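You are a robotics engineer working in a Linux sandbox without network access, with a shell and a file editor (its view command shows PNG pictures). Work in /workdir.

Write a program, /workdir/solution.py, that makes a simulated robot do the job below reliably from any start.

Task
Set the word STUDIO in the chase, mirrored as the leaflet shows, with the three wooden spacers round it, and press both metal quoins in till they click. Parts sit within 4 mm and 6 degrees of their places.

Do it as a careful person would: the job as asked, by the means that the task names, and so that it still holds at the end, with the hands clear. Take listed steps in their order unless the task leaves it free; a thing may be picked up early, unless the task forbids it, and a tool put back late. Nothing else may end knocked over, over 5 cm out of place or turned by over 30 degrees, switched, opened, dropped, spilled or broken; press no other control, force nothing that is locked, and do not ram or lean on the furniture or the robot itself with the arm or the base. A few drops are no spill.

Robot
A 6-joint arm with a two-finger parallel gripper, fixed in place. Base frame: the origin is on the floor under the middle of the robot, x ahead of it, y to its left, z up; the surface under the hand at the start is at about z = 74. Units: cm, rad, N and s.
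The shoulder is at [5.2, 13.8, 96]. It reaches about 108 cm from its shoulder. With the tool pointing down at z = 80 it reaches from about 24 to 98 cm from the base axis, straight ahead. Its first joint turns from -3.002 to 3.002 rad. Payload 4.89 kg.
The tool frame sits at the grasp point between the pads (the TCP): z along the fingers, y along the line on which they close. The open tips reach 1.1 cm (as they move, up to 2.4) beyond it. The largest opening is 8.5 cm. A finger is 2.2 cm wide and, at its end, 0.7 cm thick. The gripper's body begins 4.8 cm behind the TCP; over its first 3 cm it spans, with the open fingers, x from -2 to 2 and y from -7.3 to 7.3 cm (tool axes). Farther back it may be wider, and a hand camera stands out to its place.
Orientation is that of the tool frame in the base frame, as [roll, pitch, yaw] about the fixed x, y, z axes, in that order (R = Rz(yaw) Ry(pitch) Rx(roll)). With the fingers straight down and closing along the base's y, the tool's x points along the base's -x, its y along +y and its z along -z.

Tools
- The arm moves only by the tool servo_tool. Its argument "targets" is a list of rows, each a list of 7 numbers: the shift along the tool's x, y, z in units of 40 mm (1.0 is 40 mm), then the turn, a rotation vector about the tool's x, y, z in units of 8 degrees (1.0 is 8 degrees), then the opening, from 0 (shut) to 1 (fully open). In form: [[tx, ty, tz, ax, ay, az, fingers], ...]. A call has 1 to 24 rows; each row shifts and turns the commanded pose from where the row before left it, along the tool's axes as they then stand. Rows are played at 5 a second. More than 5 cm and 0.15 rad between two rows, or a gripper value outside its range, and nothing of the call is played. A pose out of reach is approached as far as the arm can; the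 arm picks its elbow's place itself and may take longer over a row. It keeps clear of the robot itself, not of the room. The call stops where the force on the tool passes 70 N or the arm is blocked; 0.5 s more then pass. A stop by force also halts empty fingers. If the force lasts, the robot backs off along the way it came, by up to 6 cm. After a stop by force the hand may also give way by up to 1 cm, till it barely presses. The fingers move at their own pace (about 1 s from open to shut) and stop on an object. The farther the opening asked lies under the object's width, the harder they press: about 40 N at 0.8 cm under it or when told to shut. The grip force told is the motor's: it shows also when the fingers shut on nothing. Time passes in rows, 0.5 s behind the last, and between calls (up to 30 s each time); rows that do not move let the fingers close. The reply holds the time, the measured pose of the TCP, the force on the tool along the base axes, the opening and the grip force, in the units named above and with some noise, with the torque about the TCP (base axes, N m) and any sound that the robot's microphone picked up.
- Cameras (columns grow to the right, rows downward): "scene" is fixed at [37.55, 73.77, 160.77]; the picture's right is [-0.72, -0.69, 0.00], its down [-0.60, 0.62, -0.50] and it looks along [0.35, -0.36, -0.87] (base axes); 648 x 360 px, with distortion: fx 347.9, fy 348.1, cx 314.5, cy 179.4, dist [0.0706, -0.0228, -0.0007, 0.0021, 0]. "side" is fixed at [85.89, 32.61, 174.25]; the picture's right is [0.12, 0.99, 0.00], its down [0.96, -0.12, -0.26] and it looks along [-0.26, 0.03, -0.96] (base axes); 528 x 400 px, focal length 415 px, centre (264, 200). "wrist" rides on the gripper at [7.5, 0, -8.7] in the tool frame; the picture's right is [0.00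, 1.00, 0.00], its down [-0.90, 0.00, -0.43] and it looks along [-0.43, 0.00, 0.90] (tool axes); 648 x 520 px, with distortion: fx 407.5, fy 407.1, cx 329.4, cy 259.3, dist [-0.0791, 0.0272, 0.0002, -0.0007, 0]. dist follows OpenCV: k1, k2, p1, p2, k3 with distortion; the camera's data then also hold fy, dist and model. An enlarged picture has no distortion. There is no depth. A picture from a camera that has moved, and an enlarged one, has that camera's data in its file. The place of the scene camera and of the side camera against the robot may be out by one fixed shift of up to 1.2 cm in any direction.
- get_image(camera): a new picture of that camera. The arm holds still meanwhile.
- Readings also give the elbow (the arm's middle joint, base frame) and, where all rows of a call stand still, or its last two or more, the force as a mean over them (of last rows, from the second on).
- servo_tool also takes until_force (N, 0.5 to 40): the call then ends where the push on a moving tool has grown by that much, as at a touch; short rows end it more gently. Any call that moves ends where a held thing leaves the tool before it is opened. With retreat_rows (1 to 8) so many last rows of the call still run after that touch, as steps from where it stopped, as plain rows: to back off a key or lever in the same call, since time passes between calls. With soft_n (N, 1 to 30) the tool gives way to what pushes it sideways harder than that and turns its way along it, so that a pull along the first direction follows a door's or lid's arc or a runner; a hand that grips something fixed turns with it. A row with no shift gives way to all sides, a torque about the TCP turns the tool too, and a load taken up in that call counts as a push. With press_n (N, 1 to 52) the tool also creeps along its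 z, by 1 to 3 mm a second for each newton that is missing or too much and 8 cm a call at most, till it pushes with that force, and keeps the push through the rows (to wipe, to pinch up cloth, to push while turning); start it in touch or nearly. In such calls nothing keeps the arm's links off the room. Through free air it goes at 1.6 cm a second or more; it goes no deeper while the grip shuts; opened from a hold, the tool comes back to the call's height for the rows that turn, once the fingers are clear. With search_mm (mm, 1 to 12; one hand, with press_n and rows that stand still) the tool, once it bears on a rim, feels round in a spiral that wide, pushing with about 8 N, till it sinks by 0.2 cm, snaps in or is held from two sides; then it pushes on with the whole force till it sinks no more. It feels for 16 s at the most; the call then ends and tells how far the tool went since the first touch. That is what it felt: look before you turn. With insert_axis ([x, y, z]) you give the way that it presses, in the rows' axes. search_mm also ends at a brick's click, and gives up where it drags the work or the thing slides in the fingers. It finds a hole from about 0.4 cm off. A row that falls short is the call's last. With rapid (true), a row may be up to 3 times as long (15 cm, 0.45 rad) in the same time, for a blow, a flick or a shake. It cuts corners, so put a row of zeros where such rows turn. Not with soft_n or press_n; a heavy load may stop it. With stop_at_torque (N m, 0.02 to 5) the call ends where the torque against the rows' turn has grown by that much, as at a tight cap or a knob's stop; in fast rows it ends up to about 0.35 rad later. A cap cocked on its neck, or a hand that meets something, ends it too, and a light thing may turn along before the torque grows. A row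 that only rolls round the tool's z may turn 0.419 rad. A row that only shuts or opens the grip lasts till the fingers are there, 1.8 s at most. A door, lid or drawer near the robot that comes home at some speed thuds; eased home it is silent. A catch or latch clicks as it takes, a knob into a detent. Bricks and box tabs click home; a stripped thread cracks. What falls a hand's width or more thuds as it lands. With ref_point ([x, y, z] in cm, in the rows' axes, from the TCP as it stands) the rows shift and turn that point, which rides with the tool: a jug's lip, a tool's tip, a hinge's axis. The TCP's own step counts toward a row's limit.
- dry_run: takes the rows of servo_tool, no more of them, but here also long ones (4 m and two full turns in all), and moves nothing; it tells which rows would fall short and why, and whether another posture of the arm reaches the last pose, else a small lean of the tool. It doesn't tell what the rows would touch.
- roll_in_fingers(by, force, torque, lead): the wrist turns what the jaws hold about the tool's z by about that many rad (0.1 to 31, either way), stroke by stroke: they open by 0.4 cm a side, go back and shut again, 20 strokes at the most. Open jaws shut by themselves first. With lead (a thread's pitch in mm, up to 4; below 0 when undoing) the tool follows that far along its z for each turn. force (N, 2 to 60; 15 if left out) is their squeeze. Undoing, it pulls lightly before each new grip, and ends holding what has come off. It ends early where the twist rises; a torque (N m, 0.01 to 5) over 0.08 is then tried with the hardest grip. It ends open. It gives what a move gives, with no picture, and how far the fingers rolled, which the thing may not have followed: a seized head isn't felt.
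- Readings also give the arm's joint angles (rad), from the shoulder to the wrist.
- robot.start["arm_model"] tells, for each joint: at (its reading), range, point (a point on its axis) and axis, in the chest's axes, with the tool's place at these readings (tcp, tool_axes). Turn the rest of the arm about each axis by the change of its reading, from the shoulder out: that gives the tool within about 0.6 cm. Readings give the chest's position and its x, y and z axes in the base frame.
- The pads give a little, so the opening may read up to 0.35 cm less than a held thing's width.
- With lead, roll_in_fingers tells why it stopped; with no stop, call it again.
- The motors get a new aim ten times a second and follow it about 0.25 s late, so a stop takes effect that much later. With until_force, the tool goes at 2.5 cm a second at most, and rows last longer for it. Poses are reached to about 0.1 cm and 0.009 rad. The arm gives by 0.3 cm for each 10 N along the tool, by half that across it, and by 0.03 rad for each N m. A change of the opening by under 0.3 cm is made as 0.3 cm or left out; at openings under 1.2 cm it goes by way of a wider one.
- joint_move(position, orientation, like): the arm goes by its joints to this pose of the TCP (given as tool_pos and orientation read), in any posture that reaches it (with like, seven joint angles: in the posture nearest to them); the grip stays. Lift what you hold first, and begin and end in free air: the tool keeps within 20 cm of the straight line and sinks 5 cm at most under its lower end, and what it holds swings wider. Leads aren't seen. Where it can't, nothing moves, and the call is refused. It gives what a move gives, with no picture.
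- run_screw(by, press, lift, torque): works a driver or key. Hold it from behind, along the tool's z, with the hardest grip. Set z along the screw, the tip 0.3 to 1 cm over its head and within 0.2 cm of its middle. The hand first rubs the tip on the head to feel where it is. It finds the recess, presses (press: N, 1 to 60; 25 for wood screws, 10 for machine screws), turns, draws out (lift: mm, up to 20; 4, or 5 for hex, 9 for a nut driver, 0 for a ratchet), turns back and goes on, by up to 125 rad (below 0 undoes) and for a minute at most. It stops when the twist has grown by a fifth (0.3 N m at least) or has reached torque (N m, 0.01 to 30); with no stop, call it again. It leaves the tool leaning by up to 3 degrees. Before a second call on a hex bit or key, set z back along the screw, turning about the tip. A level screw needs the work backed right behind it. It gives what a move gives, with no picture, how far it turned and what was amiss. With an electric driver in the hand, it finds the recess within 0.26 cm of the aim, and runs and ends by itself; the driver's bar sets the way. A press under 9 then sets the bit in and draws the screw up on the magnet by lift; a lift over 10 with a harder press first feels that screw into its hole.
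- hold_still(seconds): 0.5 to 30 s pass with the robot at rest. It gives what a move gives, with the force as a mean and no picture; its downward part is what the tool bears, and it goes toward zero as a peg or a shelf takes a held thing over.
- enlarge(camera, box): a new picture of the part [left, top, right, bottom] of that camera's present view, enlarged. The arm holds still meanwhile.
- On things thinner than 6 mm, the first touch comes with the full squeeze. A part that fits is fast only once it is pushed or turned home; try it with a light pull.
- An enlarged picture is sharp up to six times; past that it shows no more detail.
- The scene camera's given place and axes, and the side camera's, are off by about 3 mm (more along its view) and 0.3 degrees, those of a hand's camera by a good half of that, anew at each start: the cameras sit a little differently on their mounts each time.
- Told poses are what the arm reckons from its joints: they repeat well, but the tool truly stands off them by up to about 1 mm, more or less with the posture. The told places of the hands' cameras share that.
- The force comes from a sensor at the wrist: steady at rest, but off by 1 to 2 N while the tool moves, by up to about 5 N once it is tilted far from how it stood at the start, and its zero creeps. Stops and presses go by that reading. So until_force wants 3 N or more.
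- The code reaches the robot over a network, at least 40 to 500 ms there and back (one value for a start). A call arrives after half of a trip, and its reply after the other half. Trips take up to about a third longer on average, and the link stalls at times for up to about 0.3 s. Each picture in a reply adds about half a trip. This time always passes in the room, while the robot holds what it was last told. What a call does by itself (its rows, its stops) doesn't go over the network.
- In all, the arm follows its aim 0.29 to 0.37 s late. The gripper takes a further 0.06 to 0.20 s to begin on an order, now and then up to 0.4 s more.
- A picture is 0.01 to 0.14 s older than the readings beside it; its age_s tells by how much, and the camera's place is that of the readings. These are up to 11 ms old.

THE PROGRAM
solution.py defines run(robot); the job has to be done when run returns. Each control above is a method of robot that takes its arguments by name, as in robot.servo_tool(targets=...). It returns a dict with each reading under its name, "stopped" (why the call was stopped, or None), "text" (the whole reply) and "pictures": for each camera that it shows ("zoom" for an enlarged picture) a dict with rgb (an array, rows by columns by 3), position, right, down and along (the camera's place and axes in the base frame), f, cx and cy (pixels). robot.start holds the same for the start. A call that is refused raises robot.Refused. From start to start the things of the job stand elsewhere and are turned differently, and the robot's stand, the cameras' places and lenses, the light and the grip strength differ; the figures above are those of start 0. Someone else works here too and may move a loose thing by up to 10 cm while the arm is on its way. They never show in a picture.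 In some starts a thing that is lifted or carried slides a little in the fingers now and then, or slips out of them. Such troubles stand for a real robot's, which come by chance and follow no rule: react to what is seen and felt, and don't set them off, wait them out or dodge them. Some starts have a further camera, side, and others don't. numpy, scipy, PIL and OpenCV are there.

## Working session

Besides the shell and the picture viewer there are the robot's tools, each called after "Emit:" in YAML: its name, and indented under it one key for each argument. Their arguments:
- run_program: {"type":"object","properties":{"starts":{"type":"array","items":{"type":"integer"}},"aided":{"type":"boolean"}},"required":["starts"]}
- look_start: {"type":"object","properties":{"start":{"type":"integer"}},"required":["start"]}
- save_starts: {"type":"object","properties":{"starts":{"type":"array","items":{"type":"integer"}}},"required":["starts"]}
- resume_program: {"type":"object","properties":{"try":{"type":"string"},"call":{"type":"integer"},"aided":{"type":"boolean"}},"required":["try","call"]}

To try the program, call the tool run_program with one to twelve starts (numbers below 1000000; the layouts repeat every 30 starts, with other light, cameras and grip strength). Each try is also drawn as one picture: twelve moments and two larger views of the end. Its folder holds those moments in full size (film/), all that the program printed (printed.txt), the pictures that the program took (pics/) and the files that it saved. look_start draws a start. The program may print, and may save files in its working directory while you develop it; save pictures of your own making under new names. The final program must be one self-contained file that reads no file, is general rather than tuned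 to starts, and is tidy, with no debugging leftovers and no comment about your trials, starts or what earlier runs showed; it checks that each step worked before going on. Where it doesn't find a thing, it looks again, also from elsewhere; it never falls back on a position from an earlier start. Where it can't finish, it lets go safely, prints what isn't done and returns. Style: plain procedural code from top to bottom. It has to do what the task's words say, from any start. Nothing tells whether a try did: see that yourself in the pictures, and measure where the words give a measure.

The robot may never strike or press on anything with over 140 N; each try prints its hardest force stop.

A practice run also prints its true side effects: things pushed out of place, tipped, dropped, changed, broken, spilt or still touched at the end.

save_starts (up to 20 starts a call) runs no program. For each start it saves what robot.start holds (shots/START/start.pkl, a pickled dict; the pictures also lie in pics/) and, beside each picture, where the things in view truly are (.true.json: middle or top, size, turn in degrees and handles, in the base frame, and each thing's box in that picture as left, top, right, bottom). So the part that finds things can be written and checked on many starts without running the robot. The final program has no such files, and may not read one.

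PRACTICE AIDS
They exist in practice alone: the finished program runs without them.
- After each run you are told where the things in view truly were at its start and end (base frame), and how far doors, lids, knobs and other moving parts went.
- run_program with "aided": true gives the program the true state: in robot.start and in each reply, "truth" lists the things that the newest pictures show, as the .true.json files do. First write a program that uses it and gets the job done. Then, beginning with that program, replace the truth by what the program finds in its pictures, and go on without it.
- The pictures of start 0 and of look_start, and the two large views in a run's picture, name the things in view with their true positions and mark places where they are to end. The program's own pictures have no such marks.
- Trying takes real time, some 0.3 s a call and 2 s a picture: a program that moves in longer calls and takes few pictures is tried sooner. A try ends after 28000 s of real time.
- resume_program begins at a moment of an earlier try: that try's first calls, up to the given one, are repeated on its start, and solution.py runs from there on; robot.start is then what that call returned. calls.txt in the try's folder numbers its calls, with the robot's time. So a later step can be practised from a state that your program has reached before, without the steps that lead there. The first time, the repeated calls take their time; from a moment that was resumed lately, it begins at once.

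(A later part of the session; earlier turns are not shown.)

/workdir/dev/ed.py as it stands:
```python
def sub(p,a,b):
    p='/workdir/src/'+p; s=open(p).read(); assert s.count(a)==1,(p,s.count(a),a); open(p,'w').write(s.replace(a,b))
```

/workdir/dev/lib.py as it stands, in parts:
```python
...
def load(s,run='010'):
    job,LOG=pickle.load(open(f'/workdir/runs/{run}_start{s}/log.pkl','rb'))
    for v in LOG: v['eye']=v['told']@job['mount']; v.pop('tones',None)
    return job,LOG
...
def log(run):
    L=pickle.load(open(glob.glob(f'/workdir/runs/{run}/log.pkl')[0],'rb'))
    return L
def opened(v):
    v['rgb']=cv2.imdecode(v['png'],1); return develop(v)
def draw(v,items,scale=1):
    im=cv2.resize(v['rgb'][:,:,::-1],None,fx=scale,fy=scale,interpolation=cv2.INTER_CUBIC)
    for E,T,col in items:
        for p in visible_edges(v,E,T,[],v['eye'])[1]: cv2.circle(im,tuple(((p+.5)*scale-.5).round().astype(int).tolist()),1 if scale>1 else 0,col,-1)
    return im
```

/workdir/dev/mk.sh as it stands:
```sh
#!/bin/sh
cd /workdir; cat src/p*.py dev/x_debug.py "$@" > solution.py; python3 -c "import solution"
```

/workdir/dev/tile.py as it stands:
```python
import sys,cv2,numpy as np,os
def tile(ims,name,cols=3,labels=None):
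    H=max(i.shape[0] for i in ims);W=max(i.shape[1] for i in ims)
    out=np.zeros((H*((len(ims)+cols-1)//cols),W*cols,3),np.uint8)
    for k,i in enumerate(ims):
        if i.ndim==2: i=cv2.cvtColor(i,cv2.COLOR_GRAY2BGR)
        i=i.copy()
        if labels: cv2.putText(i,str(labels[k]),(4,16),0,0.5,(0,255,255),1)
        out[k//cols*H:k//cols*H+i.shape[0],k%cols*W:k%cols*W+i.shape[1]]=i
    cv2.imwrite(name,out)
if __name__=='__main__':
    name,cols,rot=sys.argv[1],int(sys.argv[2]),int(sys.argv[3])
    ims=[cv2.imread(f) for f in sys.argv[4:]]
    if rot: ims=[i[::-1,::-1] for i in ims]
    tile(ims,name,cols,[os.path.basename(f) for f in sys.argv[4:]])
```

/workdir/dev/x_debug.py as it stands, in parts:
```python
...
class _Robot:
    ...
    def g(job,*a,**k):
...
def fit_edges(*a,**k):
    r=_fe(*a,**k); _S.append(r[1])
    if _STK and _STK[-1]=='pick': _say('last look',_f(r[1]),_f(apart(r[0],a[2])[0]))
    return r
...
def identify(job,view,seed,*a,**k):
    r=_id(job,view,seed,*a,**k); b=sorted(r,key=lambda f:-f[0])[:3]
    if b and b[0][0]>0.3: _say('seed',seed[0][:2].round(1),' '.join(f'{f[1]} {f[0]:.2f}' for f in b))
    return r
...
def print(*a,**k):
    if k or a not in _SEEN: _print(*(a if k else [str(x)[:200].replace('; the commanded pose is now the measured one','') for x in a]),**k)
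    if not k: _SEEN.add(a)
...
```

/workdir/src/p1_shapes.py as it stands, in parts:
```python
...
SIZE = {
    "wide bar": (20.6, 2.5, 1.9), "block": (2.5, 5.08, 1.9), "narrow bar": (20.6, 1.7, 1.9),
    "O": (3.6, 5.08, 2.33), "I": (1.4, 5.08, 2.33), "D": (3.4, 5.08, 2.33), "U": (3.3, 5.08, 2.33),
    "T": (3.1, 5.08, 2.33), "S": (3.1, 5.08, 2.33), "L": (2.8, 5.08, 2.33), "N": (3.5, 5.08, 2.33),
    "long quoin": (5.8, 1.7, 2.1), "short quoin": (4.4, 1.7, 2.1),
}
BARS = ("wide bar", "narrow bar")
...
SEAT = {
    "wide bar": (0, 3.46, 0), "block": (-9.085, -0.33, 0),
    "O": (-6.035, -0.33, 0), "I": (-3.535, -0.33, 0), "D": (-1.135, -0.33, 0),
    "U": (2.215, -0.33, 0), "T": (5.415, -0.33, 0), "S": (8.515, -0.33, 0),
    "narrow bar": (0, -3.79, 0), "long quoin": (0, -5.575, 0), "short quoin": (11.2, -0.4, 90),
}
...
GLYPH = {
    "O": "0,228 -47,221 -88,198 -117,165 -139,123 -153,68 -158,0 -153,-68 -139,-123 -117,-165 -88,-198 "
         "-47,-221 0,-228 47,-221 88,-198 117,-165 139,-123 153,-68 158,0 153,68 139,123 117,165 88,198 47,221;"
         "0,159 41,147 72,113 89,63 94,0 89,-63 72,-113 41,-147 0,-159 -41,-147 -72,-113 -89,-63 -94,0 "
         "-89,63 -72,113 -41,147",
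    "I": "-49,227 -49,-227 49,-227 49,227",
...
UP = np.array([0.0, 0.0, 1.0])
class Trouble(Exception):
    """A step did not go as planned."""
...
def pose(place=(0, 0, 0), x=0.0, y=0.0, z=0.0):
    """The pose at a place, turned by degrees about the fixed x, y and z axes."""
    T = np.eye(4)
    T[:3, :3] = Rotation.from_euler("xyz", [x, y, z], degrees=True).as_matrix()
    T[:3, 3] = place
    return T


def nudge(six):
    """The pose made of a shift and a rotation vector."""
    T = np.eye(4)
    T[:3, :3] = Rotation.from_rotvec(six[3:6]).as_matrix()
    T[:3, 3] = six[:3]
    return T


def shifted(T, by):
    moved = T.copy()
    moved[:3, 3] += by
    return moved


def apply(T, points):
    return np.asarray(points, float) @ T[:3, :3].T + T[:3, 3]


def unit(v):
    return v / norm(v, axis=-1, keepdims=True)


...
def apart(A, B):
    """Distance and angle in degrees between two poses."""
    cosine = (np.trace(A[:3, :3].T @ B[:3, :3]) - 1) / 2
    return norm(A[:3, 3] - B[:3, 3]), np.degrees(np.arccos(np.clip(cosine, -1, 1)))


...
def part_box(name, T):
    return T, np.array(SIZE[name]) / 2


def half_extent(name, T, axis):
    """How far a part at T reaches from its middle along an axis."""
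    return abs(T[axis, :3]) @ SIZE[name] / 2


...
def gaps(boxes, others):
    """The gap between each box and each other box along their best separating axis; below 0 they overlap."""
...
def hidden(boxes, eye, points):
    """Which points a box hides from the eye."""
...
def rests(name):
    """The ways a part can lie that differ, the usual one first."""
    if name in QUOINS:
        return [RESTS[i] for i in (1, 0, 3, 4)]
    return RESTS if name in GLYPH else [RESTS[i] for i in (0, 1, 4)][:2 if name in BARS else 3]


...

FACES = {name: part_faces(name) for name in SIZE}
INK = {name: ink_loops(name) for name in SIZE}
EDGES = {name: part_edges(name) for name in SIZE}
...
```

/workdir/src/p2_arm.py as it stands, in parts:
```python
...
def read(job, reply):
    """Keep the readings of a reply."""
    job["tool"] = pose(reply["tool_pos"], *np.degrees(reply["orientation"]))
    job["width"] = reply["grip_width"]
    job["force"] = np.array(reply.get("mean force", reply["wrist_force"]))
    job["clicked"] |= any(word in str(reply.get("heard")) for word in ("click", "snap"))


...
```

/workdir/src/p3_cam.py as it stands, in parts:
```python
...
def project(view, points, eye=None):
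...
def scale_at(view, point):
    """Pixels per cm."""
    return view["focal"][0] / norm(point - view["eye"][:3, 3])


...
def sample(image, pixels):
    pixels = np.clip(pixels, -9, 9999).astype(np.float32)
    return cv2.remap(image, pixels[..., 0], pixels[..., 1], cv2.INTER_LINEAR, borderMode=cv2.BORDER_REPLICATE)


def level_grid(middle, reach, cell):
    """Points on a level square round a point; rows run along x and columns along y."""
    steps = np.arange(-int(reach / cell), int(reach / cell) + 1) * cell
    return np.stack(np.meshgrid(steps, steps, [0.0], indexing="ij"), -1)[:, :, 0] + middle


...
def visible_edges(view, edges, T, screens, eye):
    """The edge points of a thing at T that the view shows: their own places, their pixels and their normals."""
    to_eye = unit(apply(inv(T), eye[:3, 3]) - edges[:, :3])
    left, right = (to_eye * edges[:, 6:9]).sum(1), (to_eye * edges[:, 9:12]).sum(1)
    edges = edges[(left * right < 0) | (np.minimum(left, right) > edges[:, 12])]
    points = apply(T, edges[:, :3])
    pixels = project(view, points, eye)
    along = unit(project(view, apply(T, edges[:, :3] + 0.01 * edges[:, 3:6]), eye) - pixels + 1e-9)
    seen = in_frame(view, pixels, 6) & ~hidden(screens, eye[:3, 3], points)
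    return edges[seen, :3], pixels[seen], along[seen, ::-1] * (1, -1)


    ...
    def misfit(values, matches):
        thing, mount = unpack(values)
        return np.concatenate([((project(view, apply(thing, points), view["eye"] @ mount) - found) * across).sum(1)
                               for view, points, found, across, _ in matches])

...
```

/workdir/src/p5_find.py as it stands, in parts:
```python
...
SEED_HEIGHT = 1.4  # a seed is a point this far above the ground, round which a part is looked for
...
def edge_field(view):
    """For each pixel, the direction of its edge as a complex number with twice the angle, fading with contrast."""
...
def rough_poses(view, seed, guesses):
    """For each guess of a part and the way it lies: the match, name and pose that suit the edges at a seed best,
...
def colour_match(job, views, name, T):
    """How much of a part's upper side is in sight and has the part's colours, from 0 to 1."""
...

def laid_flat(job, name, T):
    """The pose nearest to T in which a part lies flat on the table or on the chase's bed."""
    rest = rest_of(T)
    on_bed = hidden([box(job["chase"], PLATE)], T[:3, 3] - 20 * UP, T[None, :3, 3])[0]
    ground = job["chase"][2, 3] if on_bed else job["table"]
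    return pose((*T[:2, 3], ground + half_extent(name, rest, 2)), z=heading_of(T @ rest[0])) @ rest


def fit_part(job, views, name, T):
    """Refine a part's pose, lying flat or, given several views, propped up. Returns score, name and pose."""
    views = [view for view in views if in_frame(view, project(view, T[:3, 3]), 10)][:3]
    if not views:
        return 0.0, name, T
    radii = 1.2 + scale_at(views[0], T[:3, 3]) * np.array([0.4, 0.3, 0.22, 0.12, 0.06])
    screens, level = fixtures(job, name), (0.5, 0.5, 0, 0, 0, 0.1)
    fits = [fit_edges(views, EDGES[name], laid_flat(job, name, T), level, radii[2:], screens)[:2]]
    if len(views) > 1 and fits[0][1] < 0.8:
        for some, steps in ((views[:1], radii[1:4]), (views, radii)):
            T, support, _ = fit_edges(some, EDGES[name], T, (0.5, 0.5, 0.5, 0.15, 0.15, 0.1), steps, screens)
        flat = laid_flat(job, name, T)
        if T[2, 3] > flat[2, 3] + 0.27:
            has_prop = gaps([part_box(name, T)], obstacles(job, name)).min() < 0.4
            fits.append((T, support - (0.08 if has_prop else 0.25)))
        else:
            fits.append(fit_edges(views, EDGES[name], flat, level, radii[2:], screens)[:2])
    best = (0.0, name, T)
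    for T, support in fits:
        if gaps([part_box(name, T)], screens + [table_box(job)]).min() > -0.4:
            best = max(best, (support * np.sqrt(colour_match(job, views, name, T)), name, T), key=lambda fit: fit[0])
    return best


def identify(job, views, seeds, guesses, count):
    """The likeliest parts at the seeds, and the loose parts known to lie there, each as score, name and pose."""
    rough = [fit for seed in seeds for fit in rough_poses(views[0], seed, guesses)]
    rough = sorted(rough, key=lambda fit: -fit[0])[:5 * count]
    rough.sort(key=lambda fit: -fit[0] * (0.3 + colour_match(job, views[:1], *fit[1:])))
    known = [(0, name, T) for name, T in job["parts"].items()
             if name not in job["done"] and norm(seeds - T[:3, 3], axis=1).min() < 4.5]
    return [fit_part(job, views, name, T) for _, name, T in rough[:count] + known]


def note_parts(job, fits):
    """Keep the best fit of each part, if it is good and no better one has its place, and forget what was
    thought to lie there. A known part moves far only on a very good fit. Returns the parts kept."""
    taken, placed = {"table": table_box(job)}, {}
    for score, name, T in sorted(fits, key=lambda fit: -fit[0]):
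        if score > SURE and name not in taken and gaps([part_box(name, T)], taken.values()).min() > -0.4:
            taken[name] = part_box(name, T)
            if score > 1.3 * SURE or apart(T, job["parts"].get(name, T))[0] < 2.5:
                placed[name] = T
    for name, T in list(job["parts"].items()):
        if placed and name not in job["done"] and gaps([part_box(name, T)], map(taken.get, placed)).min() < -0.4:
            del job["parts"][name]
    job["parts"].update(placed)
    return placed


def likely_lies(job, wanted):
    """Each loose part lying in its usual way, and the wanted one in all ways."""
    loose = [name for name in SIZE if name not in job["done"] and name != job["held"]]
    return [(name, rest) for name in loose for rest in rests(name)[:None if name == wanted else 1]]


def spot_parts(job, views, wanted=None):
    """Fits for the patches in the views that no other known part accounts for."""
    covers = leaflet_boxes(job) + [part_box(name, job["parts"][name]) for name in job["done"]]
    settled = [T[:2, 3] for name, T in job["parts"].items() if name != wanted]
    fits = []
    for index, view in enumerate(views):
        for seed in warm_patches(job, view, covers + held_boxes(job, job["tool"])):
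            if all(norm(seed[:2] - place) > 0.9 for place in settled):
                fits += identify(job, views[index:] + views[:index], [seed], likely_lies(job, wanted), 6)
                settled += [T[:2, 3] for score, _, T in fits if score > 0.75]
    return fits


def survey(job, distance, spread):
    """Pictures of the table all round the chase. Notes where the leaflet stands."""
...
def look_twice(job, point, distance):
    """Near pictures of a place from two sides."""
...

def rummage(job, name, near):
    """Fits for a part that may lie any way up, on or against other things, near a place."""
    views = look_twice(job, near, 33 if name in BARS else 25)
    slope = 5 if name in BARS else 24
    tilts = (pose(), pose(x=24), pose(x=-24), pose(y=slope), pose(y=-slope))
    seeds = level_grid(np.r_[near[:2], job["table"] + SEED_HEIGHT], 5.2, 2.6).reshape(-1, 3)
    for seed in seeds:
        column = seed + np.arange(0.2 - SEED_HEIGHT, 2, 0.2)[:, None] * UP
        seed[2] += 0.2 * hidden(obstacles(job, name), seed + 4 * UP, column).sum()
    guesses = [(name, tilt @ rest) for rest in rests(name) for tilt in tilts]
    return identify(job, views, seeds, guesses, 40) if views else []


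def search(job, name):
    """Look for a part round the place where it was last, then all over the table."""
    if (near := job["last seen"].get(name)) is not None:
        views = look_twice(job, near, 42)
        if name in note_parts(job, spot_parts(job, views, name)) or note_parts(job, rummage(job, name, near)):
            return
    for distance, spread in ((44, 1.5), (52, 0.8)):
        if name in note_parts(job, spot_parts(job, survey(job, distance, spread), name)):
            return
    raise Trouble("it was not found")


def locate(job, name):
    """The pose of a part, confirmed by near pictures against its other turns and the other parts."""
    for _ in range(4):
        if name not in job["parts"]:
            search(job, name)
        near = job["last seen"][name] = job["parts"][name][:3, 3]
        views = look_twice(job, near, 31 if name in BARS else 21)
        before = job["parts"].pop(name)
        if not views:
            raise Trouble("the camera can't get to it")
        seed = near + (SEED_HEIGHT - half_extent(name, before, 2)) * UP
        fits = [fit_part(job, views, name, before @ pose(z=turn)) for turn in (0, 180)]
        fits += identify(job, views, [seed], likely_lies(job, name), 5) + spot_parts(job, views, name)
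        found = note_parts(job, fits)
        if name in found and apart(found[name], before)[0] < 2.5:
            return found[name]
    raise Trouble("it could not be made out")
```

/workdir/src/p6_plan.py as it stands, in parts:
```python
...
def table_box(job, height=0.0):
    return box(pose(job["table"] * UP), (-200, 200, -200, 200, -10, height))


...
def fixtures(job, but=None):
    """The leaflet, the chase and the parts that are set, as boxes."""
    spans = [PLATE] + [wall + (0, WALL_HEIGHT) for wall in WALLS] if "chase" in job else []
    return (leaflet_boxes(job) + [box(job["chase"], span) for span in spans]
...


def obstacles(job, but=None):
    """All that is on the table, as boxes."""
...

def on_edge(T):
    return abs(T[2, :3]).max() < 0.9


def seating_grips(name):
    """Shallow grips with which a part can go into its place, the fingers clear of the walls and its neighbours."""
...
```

View /workdir/v/a.png

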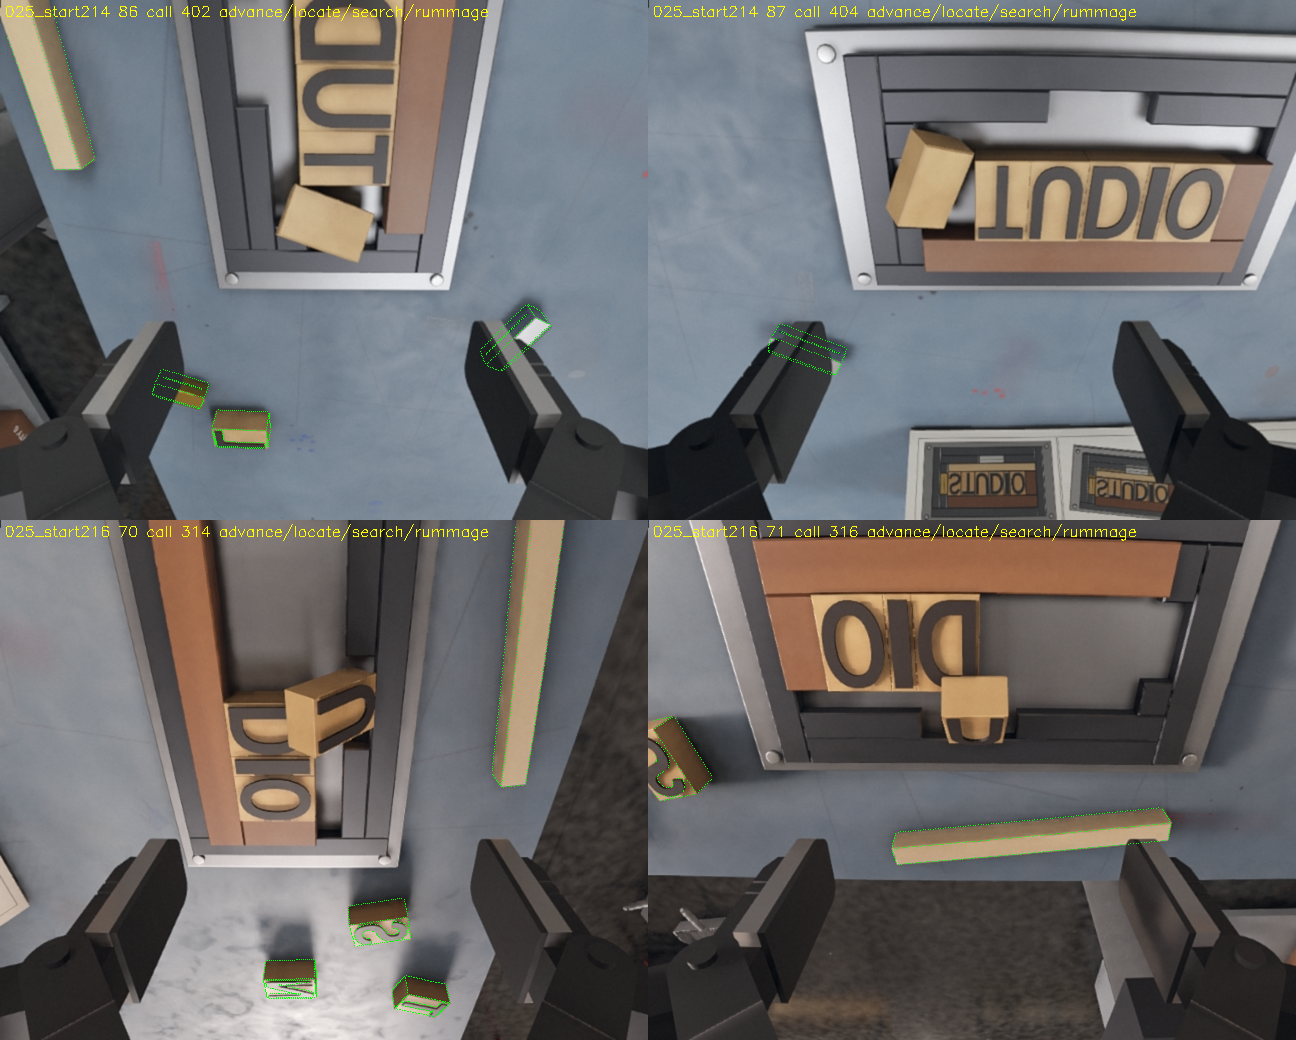

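```bash
cd /workdir/dev; cat > t32.py <<'E'
from lib import *
# collect view pairs that show a propped-up part, one or two for each resting pose
cases=[]
for run in [os.path.basename(p) for k in('016','017','018','019','025') for p in sorted(glob.glob(f'/workdir/runs/{k}_*'))]:
    L=log(run); seen={}; i=0
    while i<len(L)-1:
        a,b=L[i],L[i+1]; tag=a['tag'].split('/')[-1]
        if tag in('locate','rummage') and b['tag']==a['tag']:
            job=b['job']; n=next(n for n in SEAT if n not in job['done']); t=b['truth'].get(n); i+=2
            if not t: continue
            c=np.array(t['centre']); tilt=min(t['tilt']%90,-t['tilt']%90)
            if tilt<5 and t['foot_top_z'][0]<75.3: continue
            e=a['eye']; d=(job['chase'][:3,:3]@[0,0,0])+(a['job']['tool']@pose(y=-14))[:3,2]; near=e[:3,3]+d*(75.5-e[2,3])/d[2]
            if norm((near-c)[:2])>6: continue
            key=(n,*np.round(c/1.5).astype(int))
            if key in seen: continue
            seen[key]=1; cases.append((run,i-2,n,t,near,job,a,b))
        else: i+=1
pickle.dump(cases,open('/tmp/cases.pkl','wb')); print(len(cases))
E
python3 t32.py; cat > t33.py <<'E'
from lib import *
from multiprocessing import Pool
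C=pickle.load(open('/tmp/cases.pkl','rb'))
def do(k):
    run,i,n,t,near,job,a,b=C[k]; job=dict(job,parts={m:T for m,T in job['parts'].items() if m!=n}); out=[]
    for order in (1,-1):
        views=[opened(dict(a)),opened(dict(b))][::order]
        rummage.__globals__['look_twice']=lambda *x:views
        t0=time.time(); s,_,T=max(rummage(job,n,near),key=lambda f:f[0]); e=norm(T[:3,3]-t['centre'])
        out.append((s>0.5 and e<0.5,f"{s:.2f} e{e:.1f} t{np.degrees(np.arccos(T[2,2].clip(-1,1))):.0f}",time.time()-t0))
    return f"{k} {run} {n} tilt {t['tilt']}",out
if __name__=='__main__':
    ks=list(map(int,sys.argv[1:])) or range(len(C))
    with Pool(2) as P: R=P.map(do,ks,1)
    for h,o in R:
        if not all(x[0] for x in o) or sys.argv[1:]: print(h,'|',' | '.join(x[1] for x in o))
    print(sum(x[0] for _,o in R for x in o),'of',2*len(R),'time',round(np.mean([x[2] for _,o in R for x in o]),1))
E
timeout 570 python3 t33.py
```

```text
59
```

```bash
cd /workdir/dev; cp ../src/p5_find.py /tmp/p5_old.py; python3 - <<'E'
import re
p='/workdir/src/p5_find.py'; s=open(p).read()
a=s.index('def rummage('); b=s.index('def search(')
new='''def place_matches(view, name, poses, places):
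    """For each of several turns of a part about one point, how well the edges suit it at each of the places."""
    middle, cell = project(view, poses[0][:3, 3]), 0.2 * scale_at(view, poses[0][:3, 3])
    half, reach = int(3.1 * norm(SIZE[name])), 44
    field = cv2.GaussianBlur(edge_field(view), (0, 0), 0.7 * cell)
    field = sample(field, level_grid(np.zeros(3), half + reach, 1)[..., :2] * cell + middle)
    spots = (((project(view, places) - middle) / cell).round().clip(-reach, reach) + reach).astype(int)
    spots = spots @ (2 * reach + 1, 1)
    for T in poses:
        _, pixels, across = visible_edges(view, EDGES[name], T, [], view["eye"])
        cells = ((pixels - middle) / cell).round().clip(-half, half).astype(int) + half
        directions = (across @ (1, 1j)) ** 2 / (len(cells) + 24)
        pattern = np.zeros((2 * half + 1, 2 * half + 1, 2), np.float32)
        np.add.at(pattern, tuple(cells.T), np.c_[directions.real, directions.imag])
        yield cv2.matchTemplate(field, pattern, cv2.TM_CCORR).ravel()[spots]


def rummage(job, name, near):
    """Fits for a part that may lie any way up, on or against other things, near a place."""
    views = look_twice(job, near, 33 if name in BARS else 25)
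    middle = np.r_[near[:2], job["table"] + 2.5]
    places = np.vstack([level_grid(middle + rise * UP, 6.5, 0.2) for rise in np.arange(-1.6, 2.4, 0.3)]).reshape(-1, 3)
    filled = [(T, half + 0.35 * min(SIZE[name])) for T, half in obstacles(job, name)]
    places = places[~hidden(filled, middle + 200 * UP, places)]
    tilts, (slope, step) = (-22, 0, 22, 45), (0.15, 3) if name in BARS else (1, 12)
    poses = [pose(middle, x, slope * y, turn) @ rest
             for rest, x, y, turn in itertools.product(rests(name), tilts, tilts, range(0, 360, step))]
    rough = []
    for T, matches in zip(poses, zip(*(place_matches(view, name, poses, places) for view in views))):
        match = sum(matches)
        place, eyes = places[match.argmax()], np.array([view["eye"][:3, 3] for view in views])
        aspect = np.cross(unit(middle - eyes), unit(place - eyes)).mean(0)
        rough.append((match.max(), nudge(np.r_[place, aspect]) @ shifted(T, -middle)))
    rough = sorted(rough, key=lambda fit: -fit[0])[:400]
    rough.sort(key=lambda fit: -fit[0] * (0.3 + colour_match(job, views, name, fit[1])))
    return [fit_part(job, views, name, T) for _, T in rough[:40]]


'''
open(p,'w').write(s[:a]+new+s[b:])
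E
python3 - <<'E'
import pickle
C=pickle.load(open('/tmp/cases.pkl','rb'))
print(' ; '.join(f"{k}:{c[0][:3]}/{c[0][9:]} {c[2]} {c[3]['tilt']}" for k,c in enumerate(C)))
E
(python3 t33.py > /tmp/t33.out 2>&1 &) ; sleep 560; cat /tmp/t33.out
```

```text
0:017/18 narrow bar 0 ; 1:017/25 long quoin 169 ; 2:018/16 D 13 ; 3:018/16 U 12 ; 4:018/16 T 0 ; 5:018/18 D 18 ; 6:018/18 U 0 ; 7:018/18 T 0 ; 8:018/18 S 0 ; 9:018/18 long quoin 0 ; 10:018/18 short quoin 0 ; 11:018/22 U 18 ; 12:018/22 narrow bar 0 ; 13:018/22 long quoin 0 ; 14:018/26 I 0 ; 15:018/26 D 30 ; 16:018/26 U 17 ; 17:018/28 I 0 ; 18:018/28 S 0 ; 19:018/28 narrow bar 90 ; 20:019/11 wide bar 180 ; 21:019/11 O 0 ; 22:019/11 narrow bar 90 ; 23:019/11 long quoin 0 ; 24:019/22 wide bar 128 ; 25:019/22 narrow bar 136 ; 26:019/22 long quoin 0 ; 27:019/28 wide bar 163 ; 28:019/28 wide bar 169 ; 29:019/28 wide bar 180 ; 30:019/28 O 24 ; 31:019/28 S 0 ; 32:019/28 narrow bar 0 ; 33:019/28 narrow bar 90 ; 34:019/8 O 12 ; 35:019/8 U 0 ; 36:019/8 T 22 ; 37:019/8 narrow bar 101 ; 38:025/210 wide bar 0 ; 39:025/210 wide bar 18 ; 40:025/210 block 180 ; 41:025/210 block 180 ; 42:025/210 I 180 ; 43:025/210 U 16 ; 44:025/210 narrow bar 180 ; 45:025/212 I 31 ; 46:025/212 S 0 ; 47:025/214 S 149 ; 48:025/215 wide bar 180 ; 49:025/215 block 0 ; 50:025/215 U 0 ; 51:025/215 S 15 ; 52:025/215 S 0 ; 53:025/215 narrow bar 42 ; 54:025/216 wide bar 180 ; 55:025/216 D 12 ; 56:025/216 U 47 ; 57:025/219 block 0 ; 58:025/219 long quoin 0
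```

```bash
for i in $(seq 57); do [ -s /tmp/t33.out ] && break; sleep 10; done; cat /tmp/t33.out; ps aux | grep t33 | head -5 | cut -c1-120
```

```text
20 019_start11 wide bar tilt 180 | 0.88 e3.2 t0 | 0.88 e3.2 t0
21 019_start11 O tilt 0 | 0.80 e3.4 t0 | 0.80 e3.4 t0
23 019_start11 long quoin tilt 0 | 0.76 e3.1 t0 | 0.79 e3.1 t0
24 019_start22 wide bar tilt 128 | 0.82 e3.6 t0 | 0.82 e3.6 t0
29 019_start28 wide bar tilt 180 | 0.85 e3.2 t0 | 0.85 e3.2 t0
40 025_start210 block tilt 180 | 0.75 e2.7 t0 | 0.75 e2.7 t0
41 025_start210 block tilt 180 | 0.79 e3.4 t0 | 0.80 e3.4 t0
47 025_start214 S tilt 149 | 0.33 e0.9 t76 | 0.33 e0.8 t77
49 025_start215 block tilt 0 | 0.80 e3.4 t0 | 0.80 e3.4 t0
50 025_start215 U tilt 0 | 0.79 e3.4 t0 | 0.79 e3.4 t0
52 025_start215 S tilt 0 | 0.86 e3.4 t0 | 0.86 e3.4 t0
54 025_start216 wide bar tilt 180 | 0.78 e3.1 t0 | 0.78 e3.1 t0
56 025_start216 U tilt 47 | 0.16 e6.8 t162 | 0.11 e0.2 t90
57 025_start219 block tilt 0 | 0.79 e3.4 t0 | 0.79 e3.4 t0
90 of 118 time 17.5
agent     6846  0.0  0.0   4320  2636 ?        S    11:36   0:00 grep t33
```

```bash
cd /workdir/dev; cat > t34.py <<'E'
from lib import *
C=pickle.load(open('/tmp/cases.pkl','rb')); G=rummage.__globals__; ims=[]
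for k in map(int,sys.argv[1:]):
    run,i,n,t,near,job,a,b=C[k]; job=dict(job,parts={m:T for m,T in job['parts'].items() if m!=n})
    views=[opened(dict(a)),opened(dict(b))]; G['look_twice']=lambda *x:views
    seen=[]; cm=colour_match
    def spy(job,v,name,T):
        r=cm(job,v,name,T); seen.append((T,r)); return r
    G['colour_match']=spy; fits=rummage(job,n,near); G['colour_match']=cm
    tl=lambda T:np.degrees(np.arccos(T[2,2].clip(-1,1)))
    good=[(j,T,c) for j,(T,c) in enumerate(seen[:400]) if norm(T[:3,3]-t['centre'])<0.8 and abs(tl(T)-t['tilt'])<20]
    print(k,i,t['centre'],near.round(1),len(good))
    for j,T,c in good[:5]:
        s,_,F=fit_part(job,views,n,T)
        F2,s2,_=fit_edges(views,EDGES[n],T,(0.5,0.5,0.5,0.15,0.15,0.1),(9,7,5,3.5,2.3),fixtures(job,n))
        print(j,round(c,2),T[:3,3].round(1),round(tl(T)),'->',round(s,2),'| direct',round(s2,2),F2[:3,3].round(1),round(tl(F2)),round(cm(job,views,n,F2),2),gaps([part_box(n,F2)],fixtures(job,n)).min().round(2))
    for v in views: ims.append(draw(v,[(EDGES[n],seen[0][0],(0,0,255))]+[(EDGES[n],g[1],(0,255,0)) for g in good[:1]])[40:380,130:530])
cv2.imwrite('/workdir/v/a.png',np.vstack([np.hstack(ims[j:j+2]) for j in range(0,len(ims),2)]))
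E
python3 t34.py 47 56
```

```text
47 82 [66.4, 20.3, 76.5] [66.4 22.9 75.5] 2
358 0.96 [66.4 20.1 76.5] 151 -> 0.46 | direct 0.54 [66.4 20.3 76.6] 150 0.96 -0.04
380 0.96 [66.6 20.1 75.9] 151 -> 0.45 | direct 0.54 [66.4 20.3 76.6] 151 0.96 -0.04
56 66 [49.0, 29.6, 77.4] [49.2 29.5 75.5] 4
0 0.78 [48.8 29.5 77.3] 44 -> 0.11 | direct 0.77 [48.9 29.6 77.4] 47 0.84 -0.11
17 0.78 [48.8 29.5 77.3] 43 -> 0.11 | direct 0.77 [48.9 29.6 77.4] 47 0.84 -0.11
55 0.71 [49.  29.5 77.3] 44 -> 0.11 | direct 0.6 [48.9 29.6 77.5] 48 0.72 -0.08
141 0.73 [49.  29.5 77.3] 44 -> 0.1 | direct 0.6 [48.9 29.6 77.5] 48 0.72 -0.07
```

View /workdir/v/a.png

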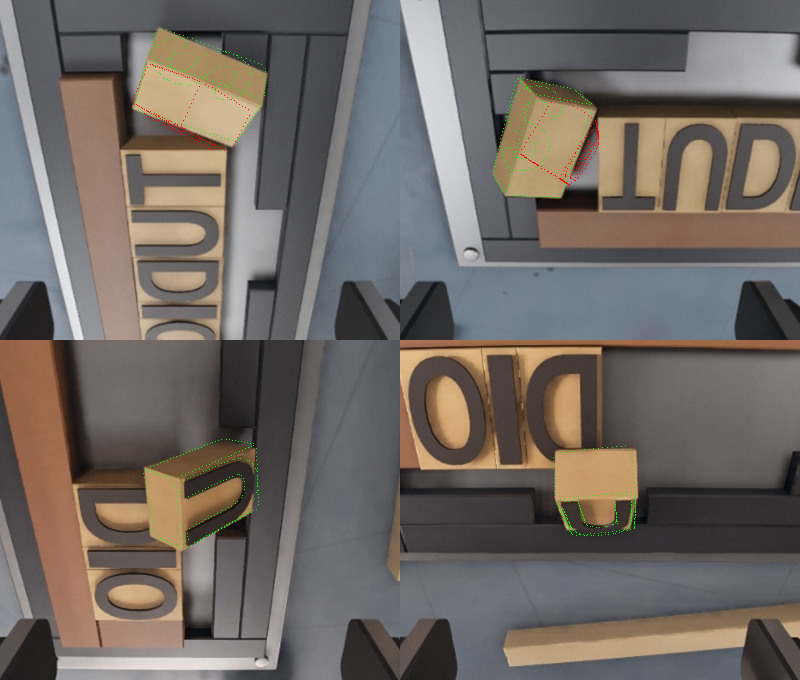

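```bash
cd /workdir/dev; python3 - <<'E'
from ed import sub
sub('p3_cam.py','''    edges = edges[(left * right < 0) | (np.minimum(left, right) > edges[:, 12])]
''','''    behind_body = (edges[:, 12] > 0) & (to_eye[:, 2] < 0)
    edges = edges[((left * right < 0) | (np.minimum(left, right) > edges[:, 12])) & ~behind_body]
''')
sub('p5_find.py','''        if T[2, 3] > flat[2, 3] + 0.27:''','''        if T[2, 3] > flat[2, 3] + 0.27 or on_edge(T):''')
sub('p6_plan.py','''def on_edge(T):
    return abs(T[2, :3]).max() < 0.9


''','')
sub('p1_shapes.py','''FACES = {name''','''def on_edge(T):
    return abs(T[2, :3]).max() < 0.9


FACES = {name''')
E
cat > t35.py <<'E'
from lib import *
from multiprocessing import Pool
# margins of the right reading of a letter over the best wrong one, in logged near views
def do(run):
    L=log(run); out=[]; i=0
    while i<len(L)-1:
        a,b=L[i],L[i+1]; i+=1
        if a['tag'].split('/')[-1]!='locate' or b['tag']!=a['tag']: continue
        i+=1; job=b['job']; n=next(n for n in SEAT if n not in job['done']); t=b['truth'].get(n)
        if n not in GLYPH or n not in job['parts'] or not t: continue
        before=job['parts'].pop(n)
        if norm(before[:3,3]-t['centre'])>1.6: continue
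        views=[opened(dict(a)),opened(dict(b))]
        seed=before[:3,3]+(SEED_HEIGHT-half_extent(n,before,2))*UP
        fits=[fit_part(job,views,n,before@pose(z=z)) for z in(0,180)]+identify(job,views,[seed],likely_lies(job,n),5)
        fits.append(fit_part(job,views,n,before@pose(x=180)))
        ok=lambda f:f[1]==n and abs(np.degrees(np.arccos(f[2][2,2].clip(-1,1)))-t['tilt'])<20 and norm(f[2][:3,3]-t['centre'])<0.5
        g=max([f[0] for f in fits if ok(f)]+[0]); w=max([f for f in fits if not ok(f) and norm(f[2][:3,3]-t['centre'])<2]+[(0,'',np.eye(4))],key=lambda f:f[0])
        out.append((round(g-w[0],2),run,i-2,n,t['tilt'],round(g,2),w[1],round(w[2][2,2]),'seated' if misfit(job,n,before)<1 else ''))
    return out
if __name__=='__main__':
    runs=[os.path.basename(p) for k in sys.argv[1:] for p in sorted(glob.glob(f'/workdir/runs/{k}*'))]
    with Pool(2) as P: R=sorted(sum(P.map(do,runs,1),[]))
    print(len(R),'median margin',R[len(R)//2][0],'min score',min(r[5] for r in R))
    for r in R[:12]: print(*r)
E
timeout 575 python3 t35.py 024
```

```text
155 median margin 0.2 min score 0.62
-0.01 024_start141 51 T 0 0.62 T -1 
0.01 024_start134 52 T 0 0.72 T -1 
0.03 024_start139 35 D 0 0.65 D -1 
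0.03 024_start141 23 O 0 0.69 O -1 
0.05 024_start134 23 O 0 0.76 O -1 
0.05 024_start139 61 T 0 0.76 T -1 seated
0.07 024_start139 23 O 0 0.8 O -1 
0.07 024_start139 42 D 0 0.77 D -1 
0.07 024_start141 41 U 0 0.68 U -1 
0.08 024_start139 27 O 0 0.78 O -1 seated
0.08 024_start140 47 T 0 0.78 T -1 
0.08 024_start141 45 U 0 0.7 U -1 
```

```bash
cd /workdir/dev; python3 - <<'E'
from ed import sub
sub('p5_find.py','''    best = (0.0, name, T)
    for T, support in fits:
        if gaps([part_box(name, T)], screens + [table_box(job)]).min() > -0.4:
            best = max(best, (support * np.sqrt(colour_match(job, views, name, T)), name, T), key=lambda fit: fit[0])
    return best
''','''    return max(((support * credit(job, views, name, T), name, T) for T, support in fits), key=lambda fit: fit[0])
''')
sub('p5_find.py','''def laid_flat(''','''def credit(job, views, name, T):
    """How far a pose is to be believed, edges aside. A letter's blank back is weaker evidence than its face."""
    if gaps([part_box(name, T)], fixtures(job, name) + [table_box(job)]).min() < -0.4:
        return 0.0
    blank = np.mean([name in GLYPH and apply(inv(T), view["eye"][:3, 3])[2] < SIZE[name][2] / 2 for view in views])
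    return (1 - 0.2 * blank) * np.sqrt(colour_match(job, views, name, T))


def laid_flat(''')
E
python3 - <<'E'
s=open('t35.py').read()
s=s.replace("""'seated' if misfit(job,n,before)<1 else ''))""","""'seated' if misfit(job,n,before)<1 else ''))
        if t['tilt']>60:
            B=max(fits,key=lambda f:f[0]); o=L[i]['job']['parts'].get(n)
            print(run,n,t['tilt'],B[1],round(B[0],2),'flip',round(max([0]+[f[0] for f in fits if f[1]==n and f[2][:3,2]@B[2][:3,2]<0.5]),2),'as before',None if o is None else round(o[:3,2]@B[2][:3,2]),flush=True)""")
s=s.replace("        views=[opened","        if run[:3]!='024' and t['tilt']<60: continue\n        views=[opened")
open('t35.py','w').write(s)
E
timeout 575 python3 t35.py 024 025 016 017 018 019
```

```text
025_start210 I 180 I 0.61 flip 0.46 as before 1
025_start210 I 90 I 0.59 flip 0.52 as before 1
017_start20 O 90 O 0.69 flip 0.55 as before 1
019_start11 D 90 D 0.65 flip 0.58 as before 1
159 median margin 0.28 min score 0.59
0.11 024_start141 51 T 0 0.62 T -1 
0.12 024_start139 35 D 0 0.65 U 1 
0.15 024_start134 52 T 0 0.72 T -1 
0.15 025_start210 54 I 180 0.61 I 1 
0.17 024_start141 23 O 0 0.69 O -1 
0.19 024_start131 23 O 0 0.75 D 1 
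0.19 024_start134 23 O 0 0.76 O -1 
0.19 024_start139 61 T 0 0.76 T -1 seated
0.19 024_start141 41 U 0 0.68 U -1 
0.2 024_start138 39 D 0 0.69 U 1 
0.21 024_start136 35 D 0 0.71 D -1 
0.21 024_start139 23 O 0 0.8 D 1 
```

```bash
cd /workdir/dev; timeout 570 python3 t33.py 47 56 45 15 30 36 1 25 53
```

```text
47 025_start214 S tilt 149 | 0.64 e0.1 t151 | 0.64 e0.1 t151
56 025_start216 U tilt 47 | 0.65 e0.1 t47 | 0.65 e0.1 t47
45 025_start212 I tilt 31 | 0.60 e0.1 t31 | 0.60 e0.1 t31
15 018_start26 D tilt 30 | 0.61 e0.2 t30 | 0.61 e0.2 t30
30 019_start28 O tilt 24 | 0.74 e0.0 t23 | 0.74 e0.0 t23
36 019_start8 T tilt 22 | 0.77 e0.0 t21 | 0.76 e0.0 t21
1 017_start25 long quoin tilt 169 | 0.54 e0.0 t169 | 0.53 e0.0 t169
25 019_start22 narrow bar tilt 136 | 0.78 e0.1 t133 | 0.78 e0.1 t133
53 025_start215 narrow bar tilt 42 | 0.76 e0.2 t45 | 0.76 e0.2 t45
18 of 18 time 14.5
```

```bash
cd /workdir/dev; python3 - <<'E'
from ed import sub
p='/workdir/src/p5_find.py'; s=open(p).read()
a=s.index('def identify('); b=s.index('def note_parts(')
s=s[:a]+'''def identify(job, views, seed, wanted):
    """Fits for the likeliest parts at a seed and for those known to lie there.
    Each loose part is tried lying in its usual way, and the wanted one in all ways."""
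    loose = [name for name in SIZE if name not in job["done"] and name != job["held"]]
    guesses = [(name, rest) for name in loose for rest in rests(name)[:None if name == wanted else 1]]
    rough = sorted(rough_poses(views[0], seed, guesses), key=lambda fit: -fit[0])[:30]
    rough.sort(key=lambda fit: -fit[0] * (0.3 + colour_match(job, views[:1], *fit[1:])))
    known = [(0, name, T) for name, T in job["parts"].items() if name in loose and norm(seed - T[:3, 3]) < 4.5]
    return [fit_part(job, views, name, T) for _, name, T in rough[:7] + known]


'''+s[b:]
a=s.index('def likely_lies('); b=s.index('def spot_parts(')
s=s[:a]+s[b:]
a=s.index('def search('); b=s.index('def locate(')
s=s[:a]+'''def search(job, name):
    """Look for a part round the place where it was last, all over the table, and at what is left unexplained."""
    if (near := job["last seen"].get(name)) is not None:
        views = look_twice(job, near, 42)
        if name in note_parts(job, spot_parts(job, views, name)) or note_parts(job, rummage(job, name, near)):
            return
    for distance, spread in ((44, 1.5), (52, 0.8)):
        fits = sorted(spot_parts(job, survey(job, distance, spread), name), key=lambda fit: -fit[0])
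        if name in note_parts(job, fits):
            return
        strays = [T[:3, 3] for _, _, T in fits if all(apart(T, known)[0] > 3 for known in job["parts"].values())]
        if strays and note_parts(job, rummage(job, name, strays[0])):
            return
    raise Trouble("it was not found")


'''+s[b:]
open(p,'w').write(s)
sub('p5_find.py','[seed], likely_lies(job, wanted), 6)','seed, wanted)')
sub('p5_find.py','[seed], likely_lies(job, name), 5)','seed, name)')
sub('p5_find.py','look_twice(job, near, 33 if name in BARS else 25)','look_twice(job, near, (31 if name in BARS else 23) + 3 * (job["steps"][name] % 3))')
E
sed -i "s/seed\[0\]\[:2\]/seed[:2]/" x_debug.py; cd ..; awk 'length>120{print FILENAME": "FNR}' src/*.py; sh dev/mk.sh dev/x_drop.py
```

```text
(no output)
```

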